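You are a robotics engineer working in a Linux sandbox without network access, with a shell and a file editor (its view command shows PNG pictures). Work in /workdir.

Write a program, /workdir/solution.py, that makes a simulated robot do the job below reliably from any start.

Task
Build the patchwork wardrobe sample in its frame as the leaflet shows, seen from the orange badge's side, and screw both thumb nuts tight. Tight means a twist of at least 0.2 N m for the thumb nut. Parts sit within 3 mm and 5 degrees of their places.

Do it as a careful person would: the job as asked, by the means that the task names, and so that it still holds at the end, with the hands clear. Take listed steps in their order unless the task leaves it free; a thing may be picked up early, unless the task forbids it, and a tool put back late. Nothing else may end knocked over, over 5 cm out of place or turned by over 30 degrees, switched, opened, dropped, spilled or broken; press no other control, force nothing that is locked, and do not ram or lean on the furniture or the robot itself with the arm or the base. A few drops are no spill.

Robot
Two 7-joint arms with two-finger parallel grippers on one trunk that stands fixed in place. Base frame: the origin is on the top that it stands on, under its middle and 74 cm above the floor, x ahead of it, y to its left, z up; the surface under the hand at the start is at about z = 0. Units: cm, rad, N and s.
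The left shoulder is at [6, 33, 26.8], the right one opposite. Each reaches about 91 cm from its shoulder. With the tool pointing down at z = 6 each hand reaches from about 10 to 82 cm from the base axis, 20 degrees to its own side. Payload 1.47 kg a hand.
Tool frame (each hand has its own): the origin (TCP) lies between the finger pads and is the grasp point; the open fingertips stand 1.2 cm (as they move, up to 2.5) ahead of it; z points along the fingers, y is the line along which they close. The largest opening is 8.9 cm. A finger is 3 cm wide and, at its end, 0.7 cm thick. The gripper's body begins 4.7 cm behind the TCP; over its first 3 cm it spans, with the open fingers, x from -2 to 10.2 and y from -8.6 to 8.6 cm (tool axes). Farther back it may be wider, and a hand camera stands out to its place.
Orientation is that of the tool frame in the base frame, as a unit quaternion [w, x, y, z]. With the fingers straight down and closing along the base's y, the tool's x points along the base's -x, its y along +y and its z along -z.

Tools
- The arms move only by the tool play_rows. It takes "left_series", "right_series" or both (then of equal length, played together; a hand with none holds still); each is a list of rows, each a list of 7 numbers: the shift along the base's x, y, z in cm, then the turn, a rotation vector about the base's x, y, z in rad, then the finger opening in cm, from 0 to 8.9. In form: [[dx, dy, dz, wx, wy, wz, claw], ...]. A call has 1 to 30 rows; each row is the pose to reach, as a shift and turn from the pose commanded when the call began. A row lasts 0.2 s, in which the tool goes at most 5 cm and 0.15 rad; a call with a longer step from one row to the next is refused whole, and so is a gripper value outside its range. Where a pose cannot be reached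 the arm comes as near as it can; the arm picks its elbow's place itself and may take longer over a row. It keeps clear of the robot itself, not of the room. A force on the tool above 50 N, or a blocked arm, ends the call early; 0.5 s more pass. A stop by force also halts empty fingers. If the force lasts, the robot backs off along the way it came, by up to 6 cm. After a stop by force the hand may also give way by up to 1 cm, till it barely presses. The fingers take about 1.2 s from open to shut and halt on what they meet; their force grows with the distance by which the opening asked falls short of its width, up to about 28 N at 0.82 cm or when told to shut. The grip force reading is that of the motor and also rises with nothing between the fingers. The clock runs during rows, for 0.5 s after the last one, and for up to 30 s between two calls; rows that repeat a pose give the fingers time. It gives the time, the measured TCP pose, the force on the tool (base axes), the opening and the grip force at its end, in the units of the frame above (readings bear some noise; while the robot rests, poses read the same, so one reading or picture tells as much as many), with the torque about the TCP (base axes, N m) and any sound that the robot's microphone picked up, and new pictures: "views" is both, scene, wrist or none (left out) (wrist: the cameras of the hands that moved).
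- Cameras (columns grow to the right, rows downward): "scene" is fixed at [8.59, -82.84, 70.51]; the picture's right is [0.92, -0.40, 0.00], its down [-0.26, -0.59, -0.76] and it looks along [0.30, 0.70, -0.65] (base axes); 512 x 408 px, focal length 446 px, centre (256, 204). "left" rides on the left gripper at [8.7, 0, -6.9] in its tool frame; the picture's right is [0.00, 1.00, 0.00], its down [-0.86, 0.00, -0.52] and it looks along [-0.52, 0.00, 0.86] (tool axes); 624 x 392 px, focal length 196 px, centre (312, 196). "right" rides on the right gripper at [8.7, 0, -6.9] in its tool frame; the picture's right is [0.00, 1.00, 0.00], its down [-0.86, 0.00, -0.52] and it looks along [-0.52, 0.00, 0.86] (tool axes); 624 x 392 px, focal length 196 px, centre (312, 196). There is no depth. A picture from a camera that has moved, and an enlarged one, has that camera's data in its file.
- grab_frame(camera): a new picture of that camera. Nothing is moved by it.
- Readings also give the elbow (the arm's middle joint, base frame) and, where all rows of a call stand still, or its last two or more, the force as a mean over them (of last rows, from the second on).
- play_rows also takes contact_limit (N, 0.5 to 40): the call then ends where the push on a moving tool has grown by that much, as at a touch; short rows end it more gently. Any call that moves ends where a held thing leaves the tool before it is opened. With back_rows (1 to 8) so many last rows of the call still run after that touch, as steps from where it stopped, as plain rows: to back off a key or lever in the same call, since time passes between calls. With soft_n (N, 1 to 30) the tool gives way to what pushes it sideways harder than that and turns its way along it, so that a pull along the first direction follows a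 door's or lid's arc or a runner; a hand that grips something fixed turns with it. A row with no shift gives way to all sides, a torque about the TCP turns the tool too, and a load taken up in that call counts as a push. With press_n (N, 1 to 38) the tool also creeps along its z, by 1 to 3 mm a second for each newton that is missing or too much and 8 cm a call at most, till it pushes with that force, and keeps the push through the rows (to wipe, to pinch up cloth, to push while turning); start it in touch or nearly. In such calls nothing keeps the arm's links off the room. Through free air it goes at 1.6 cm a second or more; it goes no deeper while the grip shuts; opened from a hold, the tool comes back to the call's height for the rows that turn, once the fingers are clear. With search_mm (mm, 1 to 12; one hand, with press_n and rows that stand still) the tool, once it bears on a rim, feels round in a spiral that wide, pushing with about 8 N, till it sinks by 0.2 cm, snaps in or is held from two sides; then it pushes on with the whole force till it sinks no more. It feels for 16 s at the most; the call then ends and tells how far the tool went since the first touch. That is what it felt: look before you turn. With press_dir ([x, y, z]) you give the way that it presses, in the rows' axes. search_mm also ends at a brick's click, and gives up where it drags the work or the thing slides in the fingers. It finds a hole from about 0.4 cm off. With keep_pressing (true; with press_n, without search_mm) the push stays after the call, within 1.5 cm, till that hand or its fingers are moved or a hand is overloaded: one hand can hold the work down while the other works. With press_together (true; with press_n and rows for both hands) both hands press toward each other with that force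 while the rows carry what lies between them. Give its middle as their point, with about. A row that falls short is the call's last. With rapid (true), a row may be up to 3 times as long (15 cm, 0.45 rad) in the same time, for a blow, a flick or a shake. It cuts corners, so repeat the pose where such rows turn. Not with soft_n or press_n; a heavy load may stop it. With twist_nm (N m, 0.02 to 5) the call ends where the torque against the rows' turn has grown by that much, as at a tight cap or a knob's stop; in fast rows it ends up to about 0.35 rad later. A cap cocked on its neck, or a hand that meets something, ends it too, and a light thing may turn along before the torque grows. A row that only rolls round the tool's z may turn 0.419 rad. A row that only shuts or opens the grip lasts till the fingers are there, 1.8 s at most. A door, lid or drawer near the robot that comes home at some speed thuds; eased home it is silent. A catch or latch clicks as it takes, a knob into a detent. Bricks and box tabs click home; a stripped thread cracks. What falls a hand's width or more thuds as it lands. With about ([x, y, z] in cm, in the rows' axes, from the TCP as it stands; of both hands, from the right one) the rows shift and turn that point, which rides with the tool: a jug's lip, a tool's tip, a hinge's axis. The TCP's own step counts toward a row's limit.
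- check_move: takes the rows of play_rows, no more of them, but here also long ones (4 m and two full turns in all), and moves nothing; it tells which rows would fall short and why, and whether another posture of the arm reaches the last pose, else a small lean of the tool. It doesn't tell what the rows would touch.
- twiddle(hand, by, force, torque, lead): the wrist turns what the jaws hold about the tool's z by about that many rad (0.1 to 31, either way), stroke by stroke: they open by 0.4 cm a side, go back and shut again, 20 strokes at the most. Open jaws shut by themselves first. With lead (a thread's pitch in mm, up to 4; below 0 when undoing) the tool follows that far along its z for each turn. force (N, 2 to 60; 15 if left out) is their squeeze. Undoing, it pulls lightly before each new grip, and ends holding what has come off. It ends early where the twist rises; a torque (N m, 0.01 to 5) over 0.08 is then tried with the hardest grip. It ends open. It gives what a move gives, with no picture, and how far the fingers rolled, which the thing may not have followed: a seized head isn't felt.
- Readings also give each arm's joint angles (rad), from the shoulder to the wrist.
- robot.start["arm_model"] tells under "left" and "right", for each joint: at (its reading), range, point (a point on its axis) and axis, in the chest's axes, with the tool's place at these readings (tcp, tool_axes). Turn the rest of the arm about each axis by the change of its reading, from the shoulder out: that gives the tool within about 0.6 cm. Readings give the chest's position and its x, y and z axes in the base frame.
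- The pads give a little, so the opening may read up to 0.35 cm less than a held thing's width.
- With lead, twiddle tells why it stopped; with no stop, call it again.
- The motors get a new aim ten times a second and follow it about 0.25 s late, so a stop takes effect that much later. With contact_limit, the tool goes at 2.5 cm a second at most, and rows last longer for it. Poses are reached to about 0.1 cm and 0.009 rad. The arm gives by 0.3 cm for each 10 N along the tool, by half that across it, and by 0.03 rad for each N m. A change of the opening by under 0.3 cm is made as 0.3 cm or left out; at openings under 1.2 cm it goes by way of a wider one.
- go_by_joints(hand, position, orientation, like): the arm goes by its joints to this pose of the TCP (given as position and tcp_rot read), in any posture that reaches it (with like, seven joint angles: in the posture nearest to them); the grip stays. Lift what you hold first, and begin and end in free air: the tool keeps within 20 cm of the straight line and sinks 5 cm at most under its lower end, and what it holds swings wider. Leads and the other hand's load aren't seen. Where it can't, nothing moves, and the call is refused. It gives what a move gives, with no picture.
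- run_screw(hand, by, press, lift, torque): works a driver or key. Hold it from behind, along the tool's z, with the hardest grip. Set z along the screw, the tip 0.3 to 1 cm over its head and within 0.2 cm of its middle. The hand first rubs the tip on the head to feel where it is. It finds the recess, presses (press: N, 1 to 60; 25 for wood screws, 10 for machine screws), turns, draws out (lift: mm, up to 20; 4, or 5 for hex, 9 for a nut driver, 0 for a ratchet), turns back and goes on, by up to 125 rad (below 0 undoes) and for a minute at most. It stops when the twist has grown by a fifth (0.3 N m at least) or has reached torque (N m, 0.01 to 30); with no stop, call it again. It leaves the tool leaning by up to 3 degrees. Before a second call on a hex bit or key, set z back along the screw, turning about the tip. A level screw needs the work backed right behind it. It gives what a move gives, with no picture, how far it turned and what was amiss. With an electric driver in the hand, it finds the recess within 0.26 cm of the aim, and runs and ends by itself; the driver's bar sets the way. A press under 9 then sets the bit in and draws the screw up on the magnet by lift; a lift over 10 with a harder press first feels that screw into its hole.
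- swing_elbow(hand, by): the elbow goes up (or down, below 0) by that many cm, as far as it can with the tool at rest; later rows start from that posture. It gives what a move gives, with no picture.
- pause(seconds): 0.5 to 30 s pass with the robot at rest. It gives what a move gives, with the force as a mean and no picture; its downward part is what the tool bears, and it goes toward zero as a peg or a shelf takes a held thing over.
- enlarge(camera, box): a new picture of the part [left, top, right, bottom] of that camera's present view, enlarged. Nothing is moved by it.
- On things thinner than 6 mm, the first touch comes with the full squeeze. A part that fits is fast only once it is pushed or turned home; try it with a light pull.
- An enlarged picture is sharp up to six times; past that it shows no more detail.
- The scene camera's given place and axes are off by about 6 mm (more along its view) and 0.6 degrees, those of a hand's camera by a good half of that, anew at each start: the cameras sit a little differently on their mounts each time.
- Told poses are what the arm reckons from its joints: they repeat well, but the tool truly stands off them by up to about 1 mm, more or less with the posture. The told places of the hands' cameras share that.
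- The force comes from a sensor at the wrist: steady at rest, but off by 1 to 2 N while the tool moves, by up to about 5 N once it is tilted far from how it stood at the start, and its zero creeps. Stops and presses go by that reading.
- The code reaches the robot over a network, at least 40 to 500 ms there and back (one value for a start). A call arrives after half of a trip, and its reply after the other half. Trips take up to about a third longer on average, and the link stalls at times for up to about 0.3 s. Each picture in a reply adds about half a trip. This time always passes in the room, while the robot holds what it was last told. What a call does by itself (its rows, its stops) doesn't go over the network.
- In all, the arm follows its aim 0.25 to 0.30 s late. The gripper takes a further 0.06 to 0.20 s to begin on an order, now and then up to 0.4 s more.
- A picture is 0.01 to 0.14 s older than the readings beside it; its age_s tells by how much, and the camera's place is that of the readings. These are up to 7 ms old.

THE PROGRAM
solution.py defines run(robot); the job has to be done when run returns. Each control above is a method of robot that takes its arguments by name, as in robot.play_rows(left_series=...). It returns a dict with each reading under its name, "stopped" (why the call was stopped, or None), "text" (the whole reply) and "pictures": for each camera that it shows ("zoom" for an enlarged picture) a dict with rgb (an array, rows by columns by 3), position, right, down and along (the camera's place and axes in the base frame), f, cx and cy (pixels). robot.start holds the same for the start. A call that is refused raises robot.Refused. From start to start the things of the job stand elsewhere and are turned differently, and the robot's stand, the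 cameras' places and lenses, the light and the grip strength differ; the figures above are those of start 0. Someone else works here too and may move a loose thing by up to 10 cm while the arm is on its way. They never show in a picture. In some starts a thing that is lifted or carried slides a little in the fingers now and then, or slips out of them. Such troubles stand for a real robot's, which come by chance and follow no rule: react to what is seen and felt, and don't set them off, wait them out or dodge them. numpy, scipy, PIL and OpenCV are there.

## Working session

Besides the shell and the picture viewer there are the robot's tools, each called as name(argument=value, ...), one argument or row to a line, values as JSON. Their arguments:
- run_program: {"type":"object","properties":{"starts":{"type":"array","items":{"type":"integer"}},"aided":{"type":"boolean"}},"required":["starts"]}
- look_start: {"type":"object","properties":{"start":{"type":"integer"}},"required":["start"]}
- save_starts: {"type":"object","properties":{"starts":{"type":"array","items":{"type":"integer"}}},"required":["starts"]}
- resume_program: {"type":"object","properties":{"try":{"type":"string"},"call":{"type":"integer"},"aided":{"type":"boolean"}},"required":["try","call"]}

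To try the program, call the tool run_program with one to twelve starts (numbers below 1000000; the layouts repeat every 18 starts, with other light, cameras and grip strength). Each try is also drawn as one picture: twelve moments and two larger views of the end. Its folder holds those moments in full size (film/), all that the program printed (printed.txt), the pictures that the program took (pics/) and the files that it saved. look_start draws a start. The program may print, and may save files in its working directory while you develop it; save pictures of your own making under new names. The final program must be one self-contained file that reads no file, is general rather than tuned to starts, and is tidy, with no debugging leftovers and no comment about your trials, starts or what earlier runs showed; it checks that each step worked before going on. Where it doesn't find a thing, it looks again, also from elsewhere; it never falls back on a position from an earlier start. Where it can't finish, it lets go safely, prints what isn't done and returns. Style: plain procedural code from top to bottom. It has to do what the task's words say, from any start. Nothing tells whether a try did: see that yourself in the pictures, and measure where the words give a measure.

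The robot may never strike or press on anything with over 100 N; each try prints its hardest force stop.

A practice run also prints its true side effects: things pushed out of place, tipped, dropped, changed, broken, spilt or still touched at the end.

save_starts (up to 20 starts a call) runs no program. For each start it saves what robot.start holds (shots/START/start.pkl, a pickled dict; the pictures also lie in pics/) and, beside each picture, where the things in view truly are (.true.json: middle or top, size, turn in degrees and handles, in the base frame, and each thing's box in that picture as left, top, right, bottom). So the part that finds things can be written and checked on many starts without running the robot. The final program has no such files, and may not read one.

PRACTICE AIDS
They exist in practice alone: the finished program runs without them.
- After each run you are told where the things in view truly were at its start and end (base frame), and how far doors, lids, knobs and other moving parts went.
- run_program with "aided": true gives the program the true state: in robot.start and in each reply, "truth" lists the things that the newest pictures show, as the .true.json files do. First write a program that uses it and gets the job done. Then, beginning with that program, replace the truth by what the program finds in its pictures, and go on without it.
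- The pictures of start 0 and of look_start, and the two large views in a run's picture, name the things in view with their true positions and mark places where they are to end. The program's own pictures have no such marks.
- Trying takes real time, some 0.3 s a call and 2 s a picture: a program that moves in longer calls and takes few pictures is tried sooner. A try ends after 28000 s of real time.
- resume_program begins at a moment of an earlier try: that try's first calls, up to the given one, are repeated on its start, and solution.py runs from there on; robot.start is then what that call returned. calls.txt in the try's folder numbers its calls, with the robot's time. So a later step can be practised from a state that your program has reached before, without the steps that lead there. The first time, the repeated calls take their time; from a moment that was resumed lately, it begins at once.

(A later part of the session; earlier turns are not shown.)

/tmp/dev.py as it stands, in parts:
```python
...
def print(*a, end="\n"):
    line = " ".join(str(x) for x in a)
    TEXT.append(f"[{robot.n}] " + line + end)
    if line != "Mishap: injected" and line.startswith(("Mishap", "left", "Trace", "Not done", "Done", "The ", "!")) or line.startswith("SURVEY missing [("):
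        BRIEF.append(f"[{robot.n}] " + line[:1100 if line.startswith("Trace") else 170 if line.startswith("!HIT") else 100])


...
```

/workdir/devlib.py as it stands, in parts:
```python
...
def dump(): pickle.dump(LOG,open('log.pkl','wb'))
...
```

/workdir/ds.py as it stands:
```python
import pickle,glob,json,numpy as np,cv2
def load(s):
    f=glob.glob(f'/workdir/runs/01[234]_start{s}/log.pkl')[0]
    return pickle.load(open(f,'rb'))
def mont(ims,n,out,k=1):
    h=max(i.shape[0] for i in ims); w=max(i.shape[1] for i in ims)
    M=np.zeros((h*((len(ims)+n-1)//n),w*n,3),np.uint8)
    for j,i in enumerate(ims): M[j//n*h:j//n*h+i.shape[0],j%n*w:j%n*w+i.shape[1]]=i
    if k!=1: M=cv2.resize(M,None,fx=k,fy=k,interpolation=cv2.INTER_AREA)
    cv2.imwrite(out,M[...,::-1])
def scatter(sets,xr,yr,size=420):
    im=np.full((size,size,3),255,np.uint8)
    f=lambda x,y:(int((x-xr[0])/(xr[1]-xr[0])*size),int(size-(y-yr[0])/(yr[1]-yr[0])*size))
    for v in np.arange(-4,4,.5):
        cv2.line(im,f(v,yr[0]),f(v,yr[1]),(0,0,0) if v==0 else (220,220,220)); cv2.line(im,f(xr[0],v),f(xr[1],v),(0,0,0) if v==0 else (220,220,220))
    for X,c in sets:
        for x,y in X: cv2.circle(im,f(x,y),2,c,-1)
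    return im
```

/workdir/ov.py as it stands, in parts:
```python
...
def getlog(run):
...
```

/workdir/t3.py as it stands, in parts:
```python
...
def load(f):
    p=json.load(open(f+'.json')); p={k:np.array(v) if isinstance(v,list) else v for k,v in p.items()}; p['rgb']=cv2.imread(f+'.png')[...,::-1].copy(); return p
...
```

View /tmp/b.png

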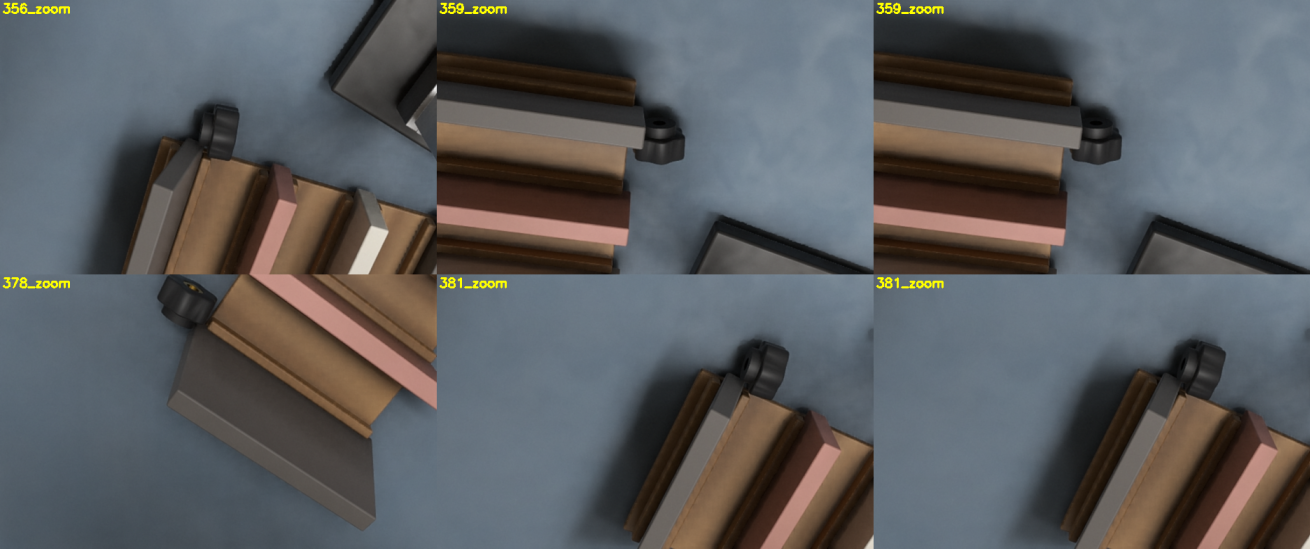

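View /tmp/a.png

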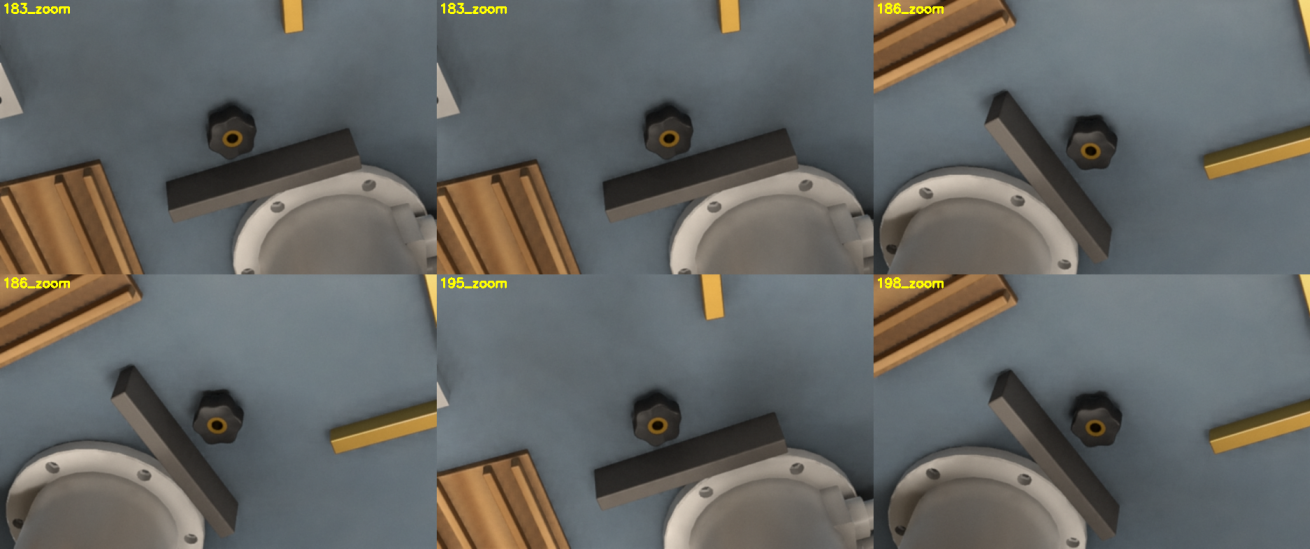

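```bash
cd /workdir; cat ov.py; cat src/d_edges.py src/e_shapes.py; sed -n 1,67p src/a_head.py
```

```text
from tdev import *
def getlog(run):
    d=glob.glob(f'/workdir/runs/{run}*')[0]; L=pickle.load(open(d+'/log.pkl','rb'))
    fs=sorted([f for f in glob.glob(d+'/pics/*.json') if 'true' not in f],key=lambda f:int(f.split('/')[-1].split('_')[0]))
    K=np.array([[*j['position'],*j['right'],j['cx']/50,j['cy']/50,j['f']/50] for j in (json.load(open(f)) for f in fs)]); at=0
    ps=[p for e in L for p in e.get('pictures',[])+[q for s,_ in e.get('shots',[]) for q in s]]; seen={}
    for p in sorted(ps,key=lambda p:int(p['file'].split('_')[0])):
        if p['file'] not in seen:
            e=np.abs(K-[*p['position'],*p['right'],p['cx']/50,p['cy']/50,p['f']/50]).sum(1)[at:]
            at+=int(np.flatnonzero(e<max(e.min(),0)+1e-3)[0]) if e.min()>2e-3 else int(np.flatnonzero(e<2e-3)[0]); seen[p['file']]=fs[at][:-4]+'png'; at=min(at+1,len(fs)-1)
        p['path']=seen[p['file']]
    return d,L
def withrgb(d,p): return dict(p,rgb=cv2.imread(p['path'])[...,::-1].copy())
def firstpics(d,L):
    e=[e for e in L if e['tag']=='step'][-1]; P=e['state'].get('first pictures')
    if not P or 'path' not in P[0]: P=[e for e in L if e['tag']=='find_parts'][0]['pictures']
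    return [withrgb(d,p) for p in P]
# ---------------------------------------------------------------- fitting outlines to pictures

FINE = [(0.25, 0.1), (0, 0.09)]    # the last rounds of a fit


def strokes(corners, step):
    """An open line through the corners, cut into short strokes (n, 2, 3)."""
    pieces = []
    for a, b in zip(corners, corners[1:]):
        points = np.linspace(a, b, int(np.ceil(np.linalg.norm(np.subtract(b, a)) / step)) + 1)
        pieces.append(np.stack([points[:-1], points[1:]], 1))
    return np.concatenate(pieces)


def oblong(x0, x1, y0, y1, z, step):
    """Strokes round a level face, anticlockwise from above; reversed, they go round a hole."""
    x0, x1, y0, y1 = *sorted((x0, x1)), *sorted((y0, y1))
    return strokes([[x0, y0, z], [x1, y0, z], [x1, y1, z], [x0, y1, z], [x0, y0, z]], step)


def ring(x, y, z, radius):
    """Twelve strokes that touch a level circle, anticlockwise from above."""
    corners = [[x, y, z] + radius / np.cos(np.pi / 12) * heading(a) for a in np.linspace(0, 2 * np.pi, 13)]
    return strokes(corners, np.pi * radius)


def placed(shape, position, angle):
    return shape @ turn(angle * UP).T + position


def sample(image, pixels):
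    flat = (pixels.reshape(len(pixels), -1, 2) - 0.5).astype(np.float32)
    values = cv2.remap(image, flat[..., 0], flat[..., 1], cv2.INTER_LINEAR, borderMode=cv2.BORDER_REPLICATE)
    return values.reshape(*pixels.shape[:-1], -1)


def in_view(picture, pixels, margin=3):
    return ((pixels > margin) & (pixels < np.array(picture["rgb"].shape[1::-1]) - margin)).all(-1)


def find_edges(picture, ends, search, reach, bright):
    """The edge point near each stroke (in pixels), after the common shift that suits them all.

    With bright, only edges count that are brighter on the stroke's inner side.
    """
    middle, along = ends.mean(1), ends[:, 1] - ends[:, 0]
    normal = along[:, ::-1] * [1, -1] / np.maximum(np.linalg.norm(along, axis=1, keepdims=True), 1e-6)
    half = int(2 * (1.42 * search + reach)) + 3
    offsets = np.arange(-half - 1, half + 2) / 2
    grid = (middle[:, None, None] + offsets[:, None, None] * normal[:, None, None]
            + np.linspace(-0.35, 0.35, 5)[:, None] * along[:, None, None])
    profile = sample(cv2.GaussianBlur(picture["rgb"].astype(np.float32), (0, 0), 0.7), grid).mean(2)
    slope, offsets = profile[:, 2:] - profile[:, :-2], offsets[1:-1]
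    strength = np.maximum(1.7 * slope[..., 0], 0) if bright else np.linalg.norm(slope, axis=2)
    peak = (strength == ndimage.maximum_filter1d(strength, 3)) & (strength > 4)
    peak[:, [0, -1]] = False
    worth = peak * strength / (strength + 12)
    expected = np.zeros(len(ends))
    if search:
        steps = np.linspace(-search, search, 2 * int(min(1.5 * search / reach + 3, 20)) + 1)
        shifts = np.stack(np.meshgrid(steps, steps), -1).reshape(-1, 2)
        spread = ndimage.gaussian_filter1d(worth, reach)
        score = np.take_along_axis(spread, np.rint(2 * normal @ shifts.T).astype(int) + half, 1).sum(0)
        expected = normal @ shifts[np.argmax(score * (1 - 0.05 * (shifts ** 2).sum(1) / search ** 2))]
    worth *= np.maximum(1 - ((offsets - expected[:, None]) / (reach + 0.3)) ** 2, 0)
    hit = np.flatnonzero(worth.max(1) > 0)
    k = worth[hit].argmax(1)
    before, top, after = (strength[hit, k + i] for i in (-1, 0, 1))
    offset = offsets[k] + 0.25 * (before - after) / (before - 2 * top + after - 1e-6)
    return hit, middle[hit] + offset[:, None] * normal[hit], normal[hit]


def fit_outline(pictures, outline, guess, spread, rounds, bright=False, mount=None):
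    """Finds the figures for which outline(figures, picture) lies on the pictures' edges.

    Each round gives how far (cm) to search and how far a single edge may be off. Gives the
    figures and the share of the strokes in view that lie on an edge.
    """
    def pixels(figures, picture, chosen=slice(None)):
        return project(picture, outline(figures, picture)[chosen], mount and mount(figures, picture))

    def misses(figures):
        return np.concatenate([((pixels(figures, picture, chosen).mean(1) - point) * normal).sum(1) / noise
                               for picture, chosen, point, normal, noise in found] + [[]])

    def costs(figures):
        miss = misses(figures)
        return np.r_[np.sign(miss) * np.sqrt(np.log1p(miss ** 2)), (figures - guess) / spread]

    figures = guess = np.array(guess, float)
    for search, reach in rounds:
        found, total = [], 0
        for picture in pictures:
            ends = pixels(figures, picture)
            shown = np.flatnonzero(in_view(picture, ends).all(1))
            if len(shown) > 3:
                distance = np.linalg.norm(outline(figures, picture)[shown].mean(1) - picture["position"], axis=1)
                scale = picture["f"] / np.median(distance)
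                hit, point, normal = find_edges(picture, ends[shown], search * scale, max(reach * scale, 1.2), bright)
                found.append((picture, shown[hit], point, normal, np.hypot(0.3, 0.3 * (search + reach) * scale)))
                total += len(shown)
        figures = least_squares(costs, figures, x_scale=spread, max_nfev=25, ftol=1e-5).x
    return figures, (np.abs(misses(figures)) < 2).sum() / max(total, 1)


def frame_base():
    """The badge, the bottom rail and its two sockets."""
    sockets = [oblong(-0.52, 0.52, y - 0.79, y + 0.79, SILL, 0.6)[:, ::-1] for y in (-BAY_PITCH / 2, BAY_PITCH / 2)]
    rail = [strokes([[1.2 * s, -16 * s, SILL], [1.2 * s, 16 * s, SILL]], 1.5) for s in (-1, 1)]
    return np.concatenate([oblong(-4, -2, -7, 7, 1.7, 1.0), *rail, *sockets])


def upright_top(web, flanges):
    """The top of a stile or post, whose web and flanges span these ranges of y."""
    lips = [oblong(0.75 * s, 0.93 * s, *flanges, 0, 0.4) for s in (-1, 1)]
    return np.concatenate([oblong(-0.56, 0.56, *web, 0, 0.4), *lips])


def post_top(side):
    return upright_top((-0.4 * side, 0.8 * side), (-side, 0.8 * side)) + [0, 1.5 * BAY_PITCH * side, POST_TOP]


def part_top(kind):
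    """What a camera at its x end sees of a part from above."""
    length, width, height = SIZE[kind]
    if kind == "stile":
        return upright_top((-0.4, 0.4), (-1, 1))
    if kind == "nut":
        return np.concatenate([ring(0, 0, 0, 0.52), ring(0, 0, 0, 0.32)[:, ::-1]])
    x, y = np.array([length, width]) / 2 - BEVEL * (kind in BARS)
    sides = [strokes([[-x, s * y, 0], [x, s * y, 0]], 1.0) for s in (-1, 1)]
    ends = [strokes([[s * x, -0.8 * y, 0], [s * x, 0.8 * y, 0]], 0.12) for s in (-1, 1)]
    if kind == "rail":
        return np.concatenate(sides + [ring(s * BAY_PITCH / 2, 0, 0, 0.435) for s in (-1, 1)])
    return np.concatenate([*sides, *ends, ends[1] + [BEVEL, 0, BEVEL - height]])


def part_in_hand(kind):
    """What the hand's camera sees of a part that it holds."""
    length, width, height = SIZE[kind]
    if kind == "stile":
        half = np.concatenate([strokes([[0.95, 1, 0], [0.95, 1, -16.4]], 1.2),
                               strokes([[0.95, 0.8, -16.4], [0.95, 0.98, -16.4]], 0.06),
                               strokes([[0.5, 0, -18.5], [0.5, 0.6, -18.5]], 0.15),
                               strokes([[0.5, 0.75, -17.9], [0.5, 0.75, -18.3]], 0.2),
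                               strokes([[0, 0.3, 0.1], [0, 0.3, 0.8]], 0.25),
                               *(strokes([[x, 0.4, 0], [x, 0.95, 0]], 0.2) for x in (0.95, 0.75, -0.75, -0.95))])
        return np.concatenate([half, half * [1, -1, 1]])
    if kind in PANELS:
        x, y = length / 2 - BEVEL, width / 2 - BEVEL / 2
        corners = [strokes([[x, s * y, 0], [x, s * y, -height]], 1.0) for s in (-1, 1)]
        return np.concatenate([part_top(kind), *corners])
    return part_top(kind)


def prism(corners, top, bottom, step):
    """Strokes along the edges of an upright prism, and for each the normals of the two faces that meet there."""
    lines, normals = [], []
    for before, here, after in zip(np.roll(corners, 1, 0), corners, np.roll(corners, -1, 0)):
        last, side = np.cross([here - before, after - here], UP)
        for heights, ends, other in ((top, after, UP), (bottom, after, -UP), ([top, bottom], here, last)):
            lines.append(strokes([here, ends] + np.reshape(heights, (-1, 1)) * UP, step))
            normals += [(side, other)] * len(lines[-1])
    return np.concatenate(lines), np.array(normals)


def edges_of(kind):
    """A part's edges and their normals: those of its box, or those of a nut's six-lobed knob and its hub."""
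    length, width, height = SIZE[kind]
    if kind != "nut":
        corners = oblong(-length / 2, length / 2, -width / 2, width / 2, 0, 99)[:, 0]
        return prism(corners, 0, -height, max(SIZE[kind]) / 4.9)
    angles = (np.arange(24) + 0.5) * np.pi / 12
    knob = np.array([(1.255 + 0.095 * np.cos(6 * angle)) * heading(angle) for angle in angles])
    prisms = prism(knob, -0.03, -1.12, 0.4), prism(ring(0, 0, 0, 0.78)[:, 0], -1.2, -height, 0.5)
    return [np.concatenate(pair) for pair in zip(*prisms)]


def nut_seen_from(eye):
    """A nut's outline against its surroundings, and the rings on the end that shows."""
    ends, normals = edges_of("nut")
    ends = ends[((normals * (eye - ends[:, :1])).sum(2) > 0).sum(1) == 1]
    sight = ends.mean(1) + np.linspace(-2, 2, 41)[:, None, None] * eye / np.linalg.norm(eye)
    radius, level = np.hypot(sight[..., 0], sight[..., 1]), sight[..., 2]
    hidden = ((radius < np.where(level > -1.08, 1.14, 0.7)) & (level < -0.07) & (level > -1.6)).any(0)
    level, hub = (0, 0.52) if eye[2] > 0 else (-SIZE["nut"][2], 0.8)
    rings = [ring(0, 0, level, hub), ring(0, 0, level, 0.32)]
    return np.concatenate([ends[~hidden]] + rings * int(abs(eye[2]) > 0.4 * np.linalg.norm(eye)))


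def box_edges(middle, size, eye):
    """Strokes along those edges of a box that show from the eye."""
    lines, half = [], np.array(size) / 2
    for axis in np.eye(3):
        u, v = np.roll(axis, 1), np.roll(axis, 2)
        for one, other in ((u, v), (u, -v), (-u, v), (-u, -v)):
            point = middle + (one + other) * (half - BEVEL / 2)
            if max((eye - point) @ one, (eye - point) @ other) > 0:
                lines.append(strokes([point - axis * half, point + axis * half], min(1.0, axis @ half / 2)))
    return np.concatenate(lines)


def part_seen_from(kind, eye):
    """What shows of a part from any side; the eye is given in the part's axes."""
    length, width, height = SIZE[kind]
    if kind == "stile":
        groove = [strokes([[x, np.sign(eye[1]), 0], [x, np.sign(eye[1]), -16.4]], 1.0) for x in (-0.75, 0.75)]
        return np.concatenate([box_edges(-8.2 * UP, (length, width, 16.4), eye), *groove * int(abs(eye[1]) > 4),
                               box_edges(-17.5 * UP, (1.0, 1.5, 2.2), eye), box_edges(0.5 * UP, (0.5, 0.5, 1.0), eye)])
    return nut_seen_from(eye) if kind == "nut" else box_edges(-height / 2 * UP, SIZE[kind], eye)


def corners_of(kind, pose, margin=0.0):
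    return posed(cube(-SIZE[kind][2] / 2 * UP, np.add(SIZE[kind], 2 * margin)), pose)


def with_axes(kind, pose, axes):
    """A part's pose with other axes, but the same middle."""
    return pose[0] + SIZE[kind][2] / 2 * (axes - pose[1])[:, 2], axes


"""Builds the patchwork wardrobe sample: stiles, panels and strips, top rail, thumb nuts.

Lengths are in cm and angles in rad. Everything is found with the hand cameras, whose
mounts are first calibrated on the frame. A pose is a pair (position, axes). A hand's
"bearing" is the direction, seen from above, in which its camera stands out (the tool's x).
A part's own origin is the middle of its top face; the fingers close along its y.
The frame's x points away from the badge and its y to the left.
"""
from collections import Counter
from itertools import chain, islice, product

import cv2
import numpy as np
from scipy import fft, ndimage
from scipy.optimize import least_squares
from scipy.spatial.distance import cdist
from scipy.spatial.transform import Rotation

HANDS = ("right", "left")
OTHER = {"right": "left", "left": "right"}
SIDE = {"right": -1.0, "left": 1.0}
SHOULDER = {"right": np.array([6.0, -33.0, 26.8]), "left": np.array([6.0, 33.0, 26.8])}
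CAMERA = np.array([8.7, 0.0, -6.9])
CAMERA_AXES = np.array([[0.0, -0.8563, -0.5165], [1.0, 0.0, 0.0], [0.0, -0.5165, 0.8563]])
WIDE_OPEN = 8.9
FELL_SHORT = "the arm fell short"
UP = np.array([0.0, 0.0, 1.0])
SIGNS = np.array(list(product((-1, 1), repeat=3)))
FACES = Rotation.create_group("O")    # the 24 ways to lay a box down

# The leaflet's steps, each a list of (kind, colour, bay or side), with the left one as 1 and the right one as -1.
STRIPS = [("strip", "brass", 1), ("strip", "brass", 0), ("strip", "brass", -1)]
LEAFLET = [[("stile", "metal", 1), ("stile", "metal", -1)],
           [("tall", "dark", 1), ("medium", "red", 0), ("medium", "white", -1)], STRIPS,
           [("medium", "brown", 1), ("tall", "white", 0), ("low", "brown", -1)], STRIPS,
           [("low", "white", 1), ("low", "dark", 0), ("tall", "red", -1)],
           [("rail", "metal", 0)], [("nut", "black", 1), ("nut", "black", -1)]]
SIZE = {"strip": (11.0, 1.0, 1.2), "low": (11.0, 1.0, 2.8), "medium": (11.0, 1.0, 4.4), "tall": (11.0, 1.0, 6.8),
        "stile": (1.9, 2.0, 18.6), "rail": (38.0, 2.2, 1.3), "nut": (2.6, 2.6, 1.65)}
PANELS = ("low", "medium", "tall")
BARS = ("strip", *PANELS)
BEVEL = 0.04
BAY_PITCH = 11.92
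PLATE_TOP = 1.6
SILL = 4.0          # height of the bottom rail, on which the panels stand
STILE_TOP = 20.4
POST_TOP = 20.5
STUD_TOP = 23.2
RACK_FLOOR = 0.6
RIB_TOP = 1.4       # height of the ribs between which the panels stand in a rack
SLOT_PITCH = 4.8
STAND_FLOOR = 0.8
EASEL_TOP = 27.5

robot = None
state = {}


class Trouble(Exception):
    """A step did not work."""


def check(condition, complaint):
    if not condition:
        raise Trouble(complaint)
```

```bash
cd /workdir; cat src/f_survey.py src/c_camera.py
```

```text
# ---------------------------------------------------------------- finding things

CELL = 0.25
# Top faces against the table's colour, as logarithms: red - green, green - blue, green; and how far these vary.
COLOURS = {"white": ([0.12, 0.11, 0.53], [0.08, 0.08, 0.2]), "dark": ([0.12, 0.12, -0.12], [0.08, 0.08, 0.2]),
           "red": ([0.39, 0.16, 0.17], [0.08, 0.08, 0.25]), "brown": ([0.36, 0.42, -0.05], [0.08, 0.1, 0.25]),
           "brass": ([0.28, 0.62, 0.3], [0.15, 0.2, 0.35]), "metal": ([0.1, 0.1, 0.5], [0.1, 0.1, 0.3]),
           "black": ([0.14, 0.2, -0.6], [0.12, 0.2, 0.4]), "stand": ([0.13, 0.12, -1.3], [0.08, 0.08, 0.4])}
# The same for the panels' sides, which get less light and do not shine.
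SIDE_COLOURS = {"white": [0.16, 0.17, -0.3], "dark": [0.13, 0.1, -0.87], "red": [0.49, 0.26, -0.75],
                "brown": [0.48, 0.5, -1.0]}
SIDE_SPREAD = [0.1, 0.1, 0.25]


def look_round(shift):
    """Enlarged pictures of the whole table, from nine places over each hand's half."""
    pictures = []
    for hand in HANDS:
        park(OTHER[hand])
        relax(hand)
        for radius, azimuth in ((30, 1.6), (30, 0.8), (30, 0), (30, -0.7), (28, -1.3),
                                (52, -0.55), (51, -0.1), (52, 0.35), (52, 0.9)):
            azimuth = SIDE[hand] * (azimuth + shift)
            travel(hand, (around(hand, radius, azimuth, 38.0), pointing_down(azimuth)))
            for box in ([0, 0, 352, 221], [272, 0, 624, 221]):
                pictures.append(keep_picture(hand, robot.enlarge(camera=hand, box=box)["pictures"]["zoom"]))
    return pictures


def find_badge(pictures):
    """The middle of the orange badge, or None."""
    found = []
    for picture in pictures:
        red, green, blue = np.moveaxis(picture["rgb"].astype(float), 2, 0)
        orange = ((red > 1.5 * green) & (red > 1.8 * blue) & (red > 110)).astype(np.uint8)
        orange = cv2.morphologyEx(orange, cv2.MORPH_CLOSE, np.ones((7, 7), np.uint8))
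        for contour in cv2.findContours(orange, cv2.RETR_EXTERNAL, cv2.CHAIN_APPROX_NONE)[0]:
            if len(contour) > 40:
                points = np.float32([on_plane(picture, pixel + 0.5, 1.7)[:2] for pixel in contour[::2, 0]])
                middle, sides, _ = cv2.minAreaRect(points)
                found.append((abs(max(sides) - 14) + 3 * abs(min(sides) - 2), *middle, direction_of(points)))
    return min(found)[1:] if found and min(found)[0] < 3.0 else None


def direction_of(points):
    """The direction square to a row of points that leads away from the robot."""
    x, y = np.linalg.svd(points - points.mean(0), full_matrices=False)[2][1]
    return np.arctan(y / x)


def viewpoint(hand, target, bearing, height):
    """A pose in reach from which the camera, about that high and towards the bearing, looks at the target."""
    axes = pointing_down(bearing)
    sight = axes @ [-np.sin(0.36), 0, np.cos(0.36)]
    position = target + sight * (height - target[2]) / sight[2] - axes @ CAMERA
    radius, azimuth = polar(hand, position)
    position = around(hand, np.clip(radius, 27, farthest(position[2]) - 6), azimuth, position[2])
    for _ in range(3):
        ray = target - position - axes @ CAMERA
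        axes = turn(shortest_turn(sight, ray / np.linalg.norm(ray))) @ pointing_down(bearing)
    return position, axes


def calibrate(hand, badge, pictures):
    """Finds how the hand's camera sits on its mount, and the frame's place as this arm reckons it."""
    def outline(figures, picture):
        return placed(picture.get("shape", base), [*figures[6:8], 0], figures[8])

    def mount(figures, picture):
        return figures[:6]

    base, yaw = frame_base(), badge[2]
    middle = np.r_[badge[:2], 0] + 3 * heading(yaw)
    park(OTHER[hand])
    relax(hand)
    bases, posts = [], []
    for roll in (-2.1, -0.7, 0.7, 2.1):
        travel(hand, viewpoint(hand, middle + 2 * UP, polar(hand, middle)[1] + roll, 41.0))
        bases += zoom_pictures(hand, placed(cube([-1, 0, 3], [9, 18, 3]), middle, yaw), 4.0)
        for side in (-1, 1):
            box = placed(cube([0, 1.5 * BAY_PITCH * side, POST_TOP], [3, 3, 1]), middle, yaw)
            posts += [dict(picture, shape=post_top(side)) for picture in zoom_pictures(hand, box)]
    spread = np.array([0.4, 0.4, 0.8, 0.008, 0.008, 0.008, 2, 2, 0.1])
    figures, _ = fit_outline(bases, outline, np.r_[np.zeros(6), middle[:2], yaw], spread,
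                             [(2.0, 0.4), (1.0, 0.25), (0.4, 0.15)], True, mount)
    figures, _ = fit_outline(bases + posts + [p for p in pictures if p["hand"] == hand], outline, figures, spread,
                             [(1.0, 0.2), (0.5, 0.12), (0.1, 0.1), (0, 0.1)], True, mount)
    share = fit_outline(bases, outline, figures, spread / 100, [(0, 0.15)], True, mount)[1]
    print("CAL", hand, figures.round(3), round(share, 2))  # DEV
    if share > 0.6:
        state["mount"][hand], state["frame"][hand] = figures[:6], (np.r_[figures[6:8], 0], figures[8])
    check(hand in state["frame"], "the frame was not seen clearly")


def view_of(picture, points):
    """Where points fall in a picture, and how well it shows each."""
    pixels = project(picture, points)
    ray = points - picture["position"]
    distance = np.linalg.norm(ray, axis=-1)
    above_fingers = ray @ picture["told"][:, 1] < 0.13 * ray @ picture["told"][:, 2]
    weight = np.clip(-ray[..., 2] / distance, 0, 1) ** 2 * np.minimum(50 / distance, 1.3) ** 2
    return pixels, (weight * (in_view(picture, pixels) & above_fingers)).astype(np.float32)


def logarithms(rgb):
    """Colours as logarithms; what is burnt out to white is taken to be brighter than it shows."""
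    rgb = rgb.astype(np.float32)
    return np.log(rgb + 10) + 0.3 * np.clip((rgb.min(-1, keepdims=True) - 235) / 20, 0, 1)


def seen_from_above(picture, points):
    """The picture's colours at a grid of points, and how well it shows each."""
    pixels, weight = view_of(picture, points)
    return logarithms(sample(picture["rgb"].astype(np.float32), pixels)), weight


def edge_field(pictures, grid):
    """How well the pictures agree on edges in the grid's plane, as doubled directions in complex numbers."""
    total, weights = np.zeros(grid.shape[:2], np.complex64), np.full(grid.shape[:2], 0.6)
    for picture in pictures:
        rows, columns = np.nonzero(seen_from_above(picture, grid[::8, ::8])[1] > 0.05)
        if len(rows):
            part = np.s_[8 * rows.min():8 * rows.max() + 8, 8 * columns.min():8 * columns.max() + 8]
            colours, weight = seen_from_above(picture, grid[part])
            doubled = ((cv2.Scharr(colours, -1, 0, 1) + 1j * cv2.Scharr(colours, -1, 1, 0)) ** 2).sum(2)
            total[part] += weight * doubled / (cv2.dilate(np.abs(doubled), np.ones((3, 3))) + 3.0)
            weights[part] += weight
    return total / weights


def face_pattern(length, width):
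    """Strokes with weights: where a top face has edges, and where it has none."""
    x, y = length / 2, width / 2
    if length == width < 3:
        pieces = [(ring(0, 0, 0, x - 0.03), 1.0), (ring(0, 0, 0, x + 0.8), -0.3)]
    elif length == width:
        pieces = [(oblong(-x, x, -y, y, 0, CELL), 1.0)]
    else:
        pieces = [(strokes([[-x, 0, 0], [x, 0, 0]], CELL), -0.35)]
        for s in (-1, 1):
            pieces += [(strokes([[-x, s * y, 0], [x, s * y, 0]], CELL), 0.35),
                       (strokes([[s * x, -0.7 * y, 0], [s * x, 0.7 * y, 0]], 0.2), 0.15)]
            pieces += [(strokes([[t * (x + 0.5), s * y, 0], [t * (x + 2), s * y, 0]], CELL), -0.08) for t in (-1, 1)]
    return np.concatenate([p for p, _ in pieces]), np.concatenate([np.full(len(p), w / len(p)) for p, w in pieces])


def best_matches(field, grid, length, width, bonus):
    """The likeliest places (score, position, angle) of a top face in the edge field."""
    shape, weights = face_pattern(length, width)
    spectrum = fft.fft2(field.astype(np.complex64))
    best, best_angle = np.full(field.shape, -9.0), np.zeros(field.shape)
    for angle in np.arange(0, np.pi if length > width else np.pi / 2, 0.5 / length):
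        ends = placed(shape, 0, angle)[..., :2]
        corner, rest = np.divmod(ends.mean(1) / CELL, 1)
        along = ends[:, 1] - ends[:, 0]
        wanted = -weights * np.exp(2j * np.arctan2(along[:, 1], along[:, 0]))
        kernel = np.zeros(field.shape, np.complex64)
        for step in ([0, 0], [0, 1], [1, 0], [1, 1]):
            np.add.at(kernel, tuple((corner + step).astype(int).T), wanted * np.abs(1 - rest - step).prod(1))
        score = fft.ifft2(spectrum * np.conj(fft.fft2(kernel))).real
        best_angle[score > best] = angle
        best = np.maximum(best, score)
    best += bonus
    peaks = zip(*np.nonzero(best == ndimage.maximum_filter(best, 9)))
    return [(best[at], grid[at].astype(float), best_angle[at]) for at in sorted(peaks, key=lambda at: -best[at])[:25]]


def face_colour(pictures, faces, percentile):
    """The colour, against the table's, of faces that are each given as (points, outward direction)."""
    values = []
    for picture, (points, outward) in product(pictures, faces):
        ray = picture["position"] - points.mean(0)
        if ray @ outward > 0.25 * np.linalg.norm(ray):
            colours, weight = seen_from_above(picture, points[None])
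            values += list(colours[weight > 0.15] - state["table"][picture["hand"]])
    red, green, blue = np.percentile(values, percentile, axis=0) if values else (9, 0, 9)
    return np.array([red - green, green - blue, green])


def off_colours(pictures, kind, points, angle):
    """How ill each colour suits a part whose top has these points; a panel's sides count too, as its top may shine."""
    top = face_colour(pictures, [(points, UP)], 25)
    odd = {name: np.linalg.norm((top - usual) / spread) for name, (usual, spread) in COLOURS.items()}
    if kind not in PANELS:
        return {name: max(value - 1, 0) for name, value in odd.items()}
    outwards = heading(angle + np.pi / 2), heading(angle - np.pi / 2)
    side = face_colour(pictures, [(points + 0.5 * outward - UP, outward) for outward in outwards], 50)
    odd = {name: (min(odd[name], 4) + min(np.linalg.norm((side - usual) / SIDE_SPREAD), 5)) / 2
           for name, usual in SIDE_COLOURS.items()}
    return {name: max(value - 1, 0) + 3 * (value - min(odd.values())) for name, value in odd.items()}


def looks_bare(colours):
    """Whether colours, taken against the table's, are those of the table."""
    return (colours @ [-1, 0, 1] > -0.17) & (np.abs(colours[..., 1] + 0.05) < 0.45)


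def bare_table(pictures, grid):
    """The share of the views that show bare table at each point of the grid, and the table's colour in each camera."""
    views = [(picture["hand"], *seen_from_above(picture, grid)) for picture in pictures]
    table = {}
    for hand in HANDS:
        colours = np.concatenate([c[w > 0.1] for h, c, w in views if h == hand])
        blueness = colours[:, 2] - colours[:, 0]
        table[hand] = np.median(colours[blueness > np.percentile(blueness, 30)], axis=0)
    bare = sum(w * looks_bare(c - table[h]) for h, c, w in views)
    return bare / (0.02 + sum(w for _, _, w in views)), table


def dark_squares(pictures, grid, table):
    """How much each point of the grid looks like the middle of a stile's dark stand."""
    views = [(table[picture["hand"]], *seen_from_above(picture, grid)) for picture in pictures]
    dark = sum(w * (c[..., 1] < usual[1] - 0.8) for usual, c, w in views) / (0.02 + sum(w for _, _, w in views))
    return ndimage.uniform_filter(dark, int(5 / CELL) + 1) - ndimage.uniform_filter(dark, int(11 / CELL) + 1)


def find_easel(bare, grid):
    """Boxes that step up the leaflet's easel, whose front edge is sought on the table behind the frame."""
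    corners = cv2.convexHull(cv2.findNonZero(np.uint8(ndimage.binary_opening(bare > 0.6, np.ones((9, 9))))))
    covered = (1 - bare) * cv2.fillConvexPoly(np.zeros_like(bare), corners, 1)
    found = []
    for yaw in np.arange(-0.5, 0.5, 0.04):
        x, y, _ = np.moveaxis((grid[:101, :101] - grid[50, 50]) @ turn(yaw * UP), 2, 0)
        inside = (abs(x - 4) < 4) & (abs(y) < 21)
        rim = (abs(x - 2.5) < 5.5) & (abs(y) < 24) & ~inside
        score = cv2.filter2D(covered, -1, inside / inside.sum() - rim / rim.sum(), borderType=cv2.BORDER_CONSTANT)
        score *= grid[..., 0] > state["frame"]["right"][0][0] + 5
        found.append((score.max(), yaw, *grid.reshape(-1, 3)[score.argmax()]))
    _, yaw, *front = max(found)
    return [(front + 9.5 * heading(yaw) + EASEL_TOP * (rise + 1 / 6) * UP, yaw, 9.5 * (1 - rise), 21.0)
            for rise in np.arange(6) / 6]


def apart(one, other):
    """Whether two faces lie far enough from each other to be those of two things."""
    lines = [placed(np.linspace([-0.5, 0, 0], [0.5, 0, 0], 20) * (thing["face"][0] - thing["face"][1]),
                    thing["position"], thing["angle"])[:, :2] for thing in (one, other)]
    return np.linalg.norm(lines[0][:, None] - lines[1], axis=2).min() > 0.4 * (1 + one["face"][1] + other["face"][1])


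def resting_ways(kind):
    """How a part may be met: (length and width of the face that shows, its height, how it rests)."""
    length, width, height = SIZE[kind]
    if kind == "stile":
        return [((6.0, 6.0), STAND_FLOOR, "stand")]
    return [((length, width), height, "table")] + [((length, width), height + RACK_FLOOR, "rack")] * (kind in PANELS)


def in_robot(position):
    return np.hypot(*position[:2]) < 5.0 or any(polar(hand, position)[0] < 6.5 for hand in HANDS)


def could_be_there(position):
    """Whether a further part may be at this place: not in the frame, the easel, the robot or what is known already."""
    taken = [frame_box(4.5, 20.0)] + state["easel"][:1] + [(p, 0.0, 4.0, 4.0) for p, _ in state["empty stands"]]
    taken += [box_round(part["kind"], part["pose"]) for part in state["parts"]]
    return clearance(position[None] * [1, 1, 0], taken) > 0 and not in_robot(position)


def table_grid(cell):
    """Points that cover the table round the frame, row by row."""
    across = np.arange(-64, 64, cell) + state["frame"]["right"][0][1]
    return np.float32(np.meshgrid(np.arange(-10, 80, cell), across, [0], indexing="ij"))[..., 0].transpose(1, 2, 0)


def on_map(field, points):
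    """The values of a map of the table at these points."""
    corner = [-10, state["frame"]["right"][0][1] - 64]
    return ndimage.map_coordinates(field, ((points[:, :2] - corner) / (2 * CELL)).T, output=float, order=1)


def open_table(points):
    """How far the bare table reaches round each point."""
    return on_map(state["room"], points)


def follow_rack(top, angle, *half):
    """A list with the rack's box where the table is covered now, which takes its panels along; empty if it has gone."""
    inside = placed(lattice([np.linspace(0.7 - size, size - 0.7, 13) for size in half] + [[0]]), top, angle)
    shifts = lattice([np.linspace(-10, 10, 41)] * 2 + [[0]])
    bare = np.array([(on_map(state["bare"], inside + shift) > 0.5).mean() for shift in shifts])
    best = np.argmin(bare + 0.02 * np.linalg.norm(shifts, axis=1) + 0.03 * shifts.any(1))
    if shifts[best].any(): print("!RACK", top.round(1), shifts[best], round(bare[best], 2), round(bare[len(bare) // 2], 2))  # DEV
    for part in state["parts"]:
        if part["rest"] == "rack" and clearance(part["pose"][0][None] * [1, 1, 0], [(top, angle, *half)]) < 0:
            part["pose"] = shifted(part["pose"], shifts[best])
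    return [(top + shifts[best], angle, *half)] * int(bare[best] < 0.2)


def map_table(pictures):
    """Notes the table's colour and far edge, the easel, and where the table is bare; forgets what has gone."""
    grid = table_grid(2 * CELL)
    state["bare"], state["table"] = bare_table(pictures, grid)
    state["easel"] = find_easel(state["bare"], grid)
    state["room"] = ndimage.distance_transform_edt(np.pad(state["bare"][1:-1, 1:-1] > 0.4, 1)) * 2 * CELL
    state["far edge"] = grid[ndimage.binary_opening(state["bare"] > 0.5, np.ones((9, 9)))][:, 0].max()
    state["free spots"] = grid[::6, ::6][state["room"][::6, ::6] > 5.0]
    state["racks"] = [moved for rack in state["racks"] for moved in follow_rack(*rack)]
    for part in state["parts"]:
        corners = corners_of(part["kind"], part["pose"], -0.25)
        lowest = corners[corners[:, 2] < 0.6]
        if len(lowest) > 3 and on_map(state["bare"], np.linspace(lowest, lowest[::-1], 5).reshape(-1, 3)).mean() > 0.7:
            print("!GONE", part["kind"], part["pose"][0].round())  # DEV
            forget(part)


def find_parts(pictures, wanted, least=0.2):
    """Those of the wanted parts, each given as (kind, colour), that stand as they were laid out."""
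    grid, bare, table = table_grid(CELL), state["bare"], state["table"]
    wide = np.float32(ndimage.binary_opening(bare < 0.25, np.ones((9, 9))))
    plainly_bare = np.maximum(on_map(bare, grid.reshape(-1, 3)) - 0.5, 0).reshape(grid.shape[:2])
    choices = []
    for kind in {kind for kind, _ in wanted}:
        for (length, width), height, rest in resting_ways(kind):
            level = grid + np.float32(height * UP)
            inside = np.linspace([-0.4 * length, 0, 0], [0.4 * length, 0, 0], 9)
            if length == width:
                inside = ring(0, 0, 0, 0.3 * length)[:, 0]
            outside = oblong(-length / 2 - 1, length / 2 + 1, -width / 2 - 1.6, width / 2 + 1.6, 0, 1.0)[:, 0]
            bonus = 0.6 * dark_squares(pictures, level, table) - 0.05 if rest == "stand" else -0.5 * plainly_bare
            for score, position, angle in best_matches(edge_field(pictures, level), level, length, width, bonus):
                if not could_be_there(position):
                    continue
                points = placed(inside, position, angle)
                if rest == "rack":
                    doubt = 0.6 - on_map(wide, points).mean()
                else:
                    around_it = on_map(bare, placed(outside, position, angle)).mean()
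                    doubt = max(0.55 - around_it, on_map(bare, points).mean() - 0.5)
                odd = off_colours(pictures, kind, points, angle)
                for name in {name for k, name in wanted if k == kind}:
                    left = score - max(doubt, 0) - 0.1 * odd["stand" if rest == "stand" else name]
                    choices.append(dict(kind=kind, colour=name, position=position, angle=angle, rest=rest,
                                        face=(length, width), score=left))
                    choices[-1]["dev"] = (round(float(doubt), 2), round(float(odd[name]), 1))  # DEV
    parts, missing = [], list(wanted)
    for part in sorted(choices, key=lambda part: -part["score"]):
        name = part["kind"], part["colour"]
        if part["score"] > least and name in missing and all(apart(part, other) for other in parts):
            missing.remove(name)
            parts.append(part)
    state["choices"] = choices  # DEV
    for part in parts:
        part["pose"] = part["position"] + SIZE["stile"][2] * (part["rest"] == "stand") * UP, turn(part["angle"] * UP)
    return parts


def find_racks():
    """Notes boxes round the racks, which reach as far to both sides of their panels as the table is covered."""
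    distances = np.arange(0, 6 * SLOT_PITCH, 0.4)
    others = [box_round(part["kind"], part["pose"]) for part in state["parts"] if part["rest"] != "rack"]
    for part in state["parts"]:
        position, (along, across, _) = part["pose"][0] * [1, 1, 0], part["pose"][1].T
        if part["rest"] == "rack" and clearance(position[None], state["racks"]) > 0:
            slots = []
            for side in (-1, 1):
                lines = [np.linspace(-4 * along, 4 * along, 9) + position + side * d * across for d in distances]
                ended = [on_map(state["bare"], line).mean() > 0.2 or clearance(line, others) < 1 for line in lines]
                slots.append(side * max((distances[np.argmax(ended)] - 0.6) // SLOT_PITCH, 0))
            if np.ptp(slots) > 1:
                top = position + SLOT_PITCH * np.mean(slots) * across + RIB_TOP * UP
                state["racks"].append((top, np.arctan2(along[1], along[0]), 5.0, SLOT_PITCH * np.ptp(slots) / 2 + 1.4))


# ---------------------------------------------------------------- cameras

def keep_picture(hand, picture):
    picture = dict(picture, hand=hand)
    picture["told"] = np.column_stack([picture["right"], picture["down"], picture["along"]])
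    return picture


def zoom_pictures(hand, points, most=6.0):
    """A list with an enlarged picture that just holds the points; empty if they are out of view."""
    position, axes = measured(hand)
    view = dict(hand=hand, position=position + axes @ CAMERA, told=axes @ CAMERA_AXES, **state["lens"][hand])
    pixels = project(view, np.reshape(points, (-1, 3)))
    low, high = np.clip(pixels.min(0), 0, [624, 392]), np.clip(pixels.max(0), 0, [624, 392])
    if (high - low).min() <= 0:
        return []
    width = int(np.clip(max(*((high - low) * [1, 624 / 392]), 624 / most), 0, 624))
    size = np.array([width, int(width * 392 / 624)])
    corner = np.clip((low + high - size) / 2, 0, [624, 392] - size).astype(int)
    box = [int(v) for v in (*corner, *(corner + size))]
    return [keep_picture(hand, robot.enlarge(camera=hand, box=box)["pictures"]["zoom"])]


def camera_pose(picture, mount=None):
    mount = state["mount"][picture["hand"]] if mount is None else mount
    return picture["position"] + picture["told"] @ mount[:3], picture["told"] @ turn(mount[3:])


def project(picture, points, mount=None):
    centre, axes = camera_pose(picture, mount)
    d = (points - centre) @ axes
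    return d[..., :2] / np.maximum(d[..., 2:], 0.01) * picture["f"] + [picture["cx"], picture["cy"]]


def on_plane(picture, pixel, height):
    """Where the ray through a pixel meets a level plane."""
    centre, axes = camera_pose(picture)
    ray = axes @ [pixel[0] - picture["cx"], pixel[1] - picture["cy"], picture["f"]]
    return centre + ray * (height - centre[2]) / ray[2]


def lattice(values):
    """All points with these values of x, y and z."""
    return np.array(list(product(*values)))


def cube(centre, size):
    """The eight corners of an upright box."""
    return centre + SIGNS * size / 2
```

```bash
cd /workdir; cat > t47.py <<'E'
# t47.py : adds the nut searches of run 050 to nuts.pkl
from ov import *
N=pickle.load(open('/workdir/nuts.pkl','rb')); N=[e for e in N if '050_' not in e['run']]
print(len(N), N[0].keys())
for run,calls in (('050_start204',[183,273,362,387,400,552,566,579,600,732]),('050_start207',[189,201,215,253,268,513,571,855,867]),('050_start211',None)):
    d,L=getlog(run); T=open(d+'/dev.txt').read().split('\n')
    for e in L:
        if e['tag']=='best_fit' and e['args'][1]=='nut' and (calls is None or e['call'] in calls):
            line=[t for t in T if t.startswith(f"[{e['call']}] ! SEARCH")]
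            N.append(dict(run=run,line=line[0] if line else '',state=e['state'],pictures=e['pictures'],guesses=e['args'][2]))
            print(len(N)-1,run,N[-1]['line'],len(e['pictures']))
pickle.dump(N,open('/workdir/nuts.pkl','wb'))
E
python3 t47.py; cat tdev.py | head -30
```

```text
105 dict_keys(['run', 'call', 'pictures', 'guesses', 'state', 'line'])
105 050_start204 [183] ! SEARCH nut [23.  -7.5  1.4] [-0.8  -0.59 -0.03] 0.68 0.0 3
106 050_start204 [273] ! SEARCH nut [23.4 -1.1  0.9] [-0.  0.  1.] 0.88 0.0 4
107 050_start204 [362] ! SEARCH nut [50.8 24.4  1.3] [-0. -1. -0.] 0.19 0.0 4
108 050_start204 [387] ! SEARCH nut [48.3 24.3  1.3] [-0. -1.  0.] 0.32 0.3 4
109 050_start204 [400] ! SEARCH nut [48.9 22.6  1.9] [-0. -1.  0.] 0.32 0.3 4
110 050_start204 [552] ! SEARCH nut [51.1 22.8  0.8] [-0.  0.  1.] 0.22 0.0 4
111 050_start204 [566] ! SEARCH nut [48.4 22.9  1.8] [-0.94  0.28 -0.18] 0.35 0.3 4
112 050_start204 [579] ! SEARCH nut [47.4 28.3  1.9] [0. 1. 0.] 0.35 0.3 4
113 050_start204 [600] ! SEARCH nut [ -7.8 -27.    2.2] [ 0.68  0.62 -0.39] 0.5 0.0 1
114 050_start204 [732] ! SEARCH nut [ -7.9 -29.2   2.4] [-0.91 -0.11 -0.41] 0.45 0.0 1
115 050_start207 [189] ! SEARCH nut [10.4 26.4  2.3] [-0.25 -0.73 -0.64] 0.32 0.1 3
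116 050_start207 [201] ! SEARCH nut [10.3 26.1  2.7] [ 0.79  0.05 -0.62] 0.3 0.0 3
117 050_start207 [215] ! SEARCH nut [42.1 27.4  0.3] [ 0.53 -0.71  0.46] 0.1 0.0 4
118 050_start207 [253] ! SEARCH nut [  6.1 -27.3   0.8] [0.8  0.01 0.61] 0.43 1.0 4
119 050_start207 [268] ! SEARCH nut [  8.  -27.5   1. ] [-0.55 -0.6   0.59] 0.51 1.0 4
120 050_start207 [513] ! SEARCH nut [11.  26.4  2.4] [ 0.66 -0.44 -0.61] 0.3 0.1 3
121 050_start207 [571] ! SEARCH nut [11.1 33.   2.1] [-0.91 -0.39 -0.12] 0.5 1.0 1
122 050_start207 [855] ! SEARCH nut [14.2 25.7  1.2] [ 0. -1. -0.] 0.33 0.3 3
123 050_start207 [867] ! SEARCH nut [14.3 25.6  1.3] [-0.  1. -0.] 0.35 0.3 3
124 050_start211 [196] ! SEARCH nut [18.5 15.8  0.9] [ 0. -0. -1.] 0.8 0.0 5
125 050_start211 [286] ! SEARCH nut [23.3 -7.   1.3] [ 0.  1. -0.] 0.78 0.0 3
126 050_start211 [379] ! SEARCH nut [26.3  5.2  0.9] [-0. -0.  1.] 0.93 0.0 4
127 050_start211 [470] ! SEARCH nut [27.5 54.5  1.8] [-0.15  0.71  0.69] 0.75 0.0 4
128 050_start211 [560] ! SEARCH nut [25.5  4.4  0.9] [0. 0. 1.] 0.91 0.0 4
129 050_start211 [664] ! SEARCH nut [24.  10.1  1.3] [-0. -1.  0.] 0.62 0.0 6
130 050_start211 [756] ! SEARCH nut [23.1 -6.4  0.9] [ 0. -0.  1.] 0.95 0.0 3
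131 050_start211 [839] ! SEARCH nut [26.6 -0.7  0.9] [0. 0. 1.] 0.94 0.0 4
132 050_start211 [928] ! SEARCH nut [25.2 -4.3  0.9] [ 0. -0.  1.] 0.95 0.0 4
import sys,time,glob,numpy as np
np.set_printoptions(suppress=True,linewidth=200)
from ds import *
for f in sorted(glob.glob('/workdir/src/[a-w]_*.py')): exec(compile(open(f).read(),f,'exec'))
def draw(p,ends,k=1,col=(0,255,0),im=None):
    if im is None: im=cv2.resize(p['rgb'].copy(),None,fx=k,fy=k,interpolation=cv2.INTER_CUBIC)
    for e in ends:
        m=e.mean(0); e=m+(e-m)*0.6
        uv=np.clip((e*k-0.5)*16,-1e6,1e6).astype(int); cv2.line(im,tuple(uv[0]),tuple(uv[1]),col,1,cv2.LINE_AA,4)
    return im
def truth(s):
    T={}
    for f in glob.glob(f'/workdir/shots/{s%18}/pics/*.true.json'):
        for t in json.load(open(f))['things']: T[(t['name'],*t['centre'])]=t
    return list(T.values())
```

```bash
cd /workdir; python3 t43.py 107 108 115 120 122 129
```

```text
107 ARCH nut [50.8 24.4  1.3] [-0. -1. -0.] 0.19 0.0 -> [51.2 22.   1.3] [ 0.47 -0.88  0.  ] 0.23 [] 12 15
108 ARCH nut [48.3 24.3  1.3] [-0. -1.  0.] 0.32 0.3 -> [47.1 29.   1.3] [ 0.99 -0.15  0.  ] 0.3 [] 13 25
115 ut [10.4 26.4  2.3] [-0.25 -0.73 -0.64] 0.32 0.1 -> [13.9 26.1  0.7] [ 0.02 -0.98 -0.21] 0.29 [] 9 13
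120 nut [11.  26.4  2.4] [ 0.66 -0.44 -0.61] 0.3 0.1 -> [10.8 26.4  2.4] [ 0.05 -0.78 -0.62] 0.34 [] 10 13
122 ARCH nut [14.2 25.7  1.2] [ 0. -1. -0.] 0.33 0.3 -> [10.7 22.4  0.8] [-0.  0.  1.] 0.85 [] 10 12
129 ARCH nut [24.  10.1  1.3] [-0. -1.  0.] 0.62 0.0 -> [24.  10.1  1.3] [0.97 0.25 0.  ] 0.63 [] 18 21
```

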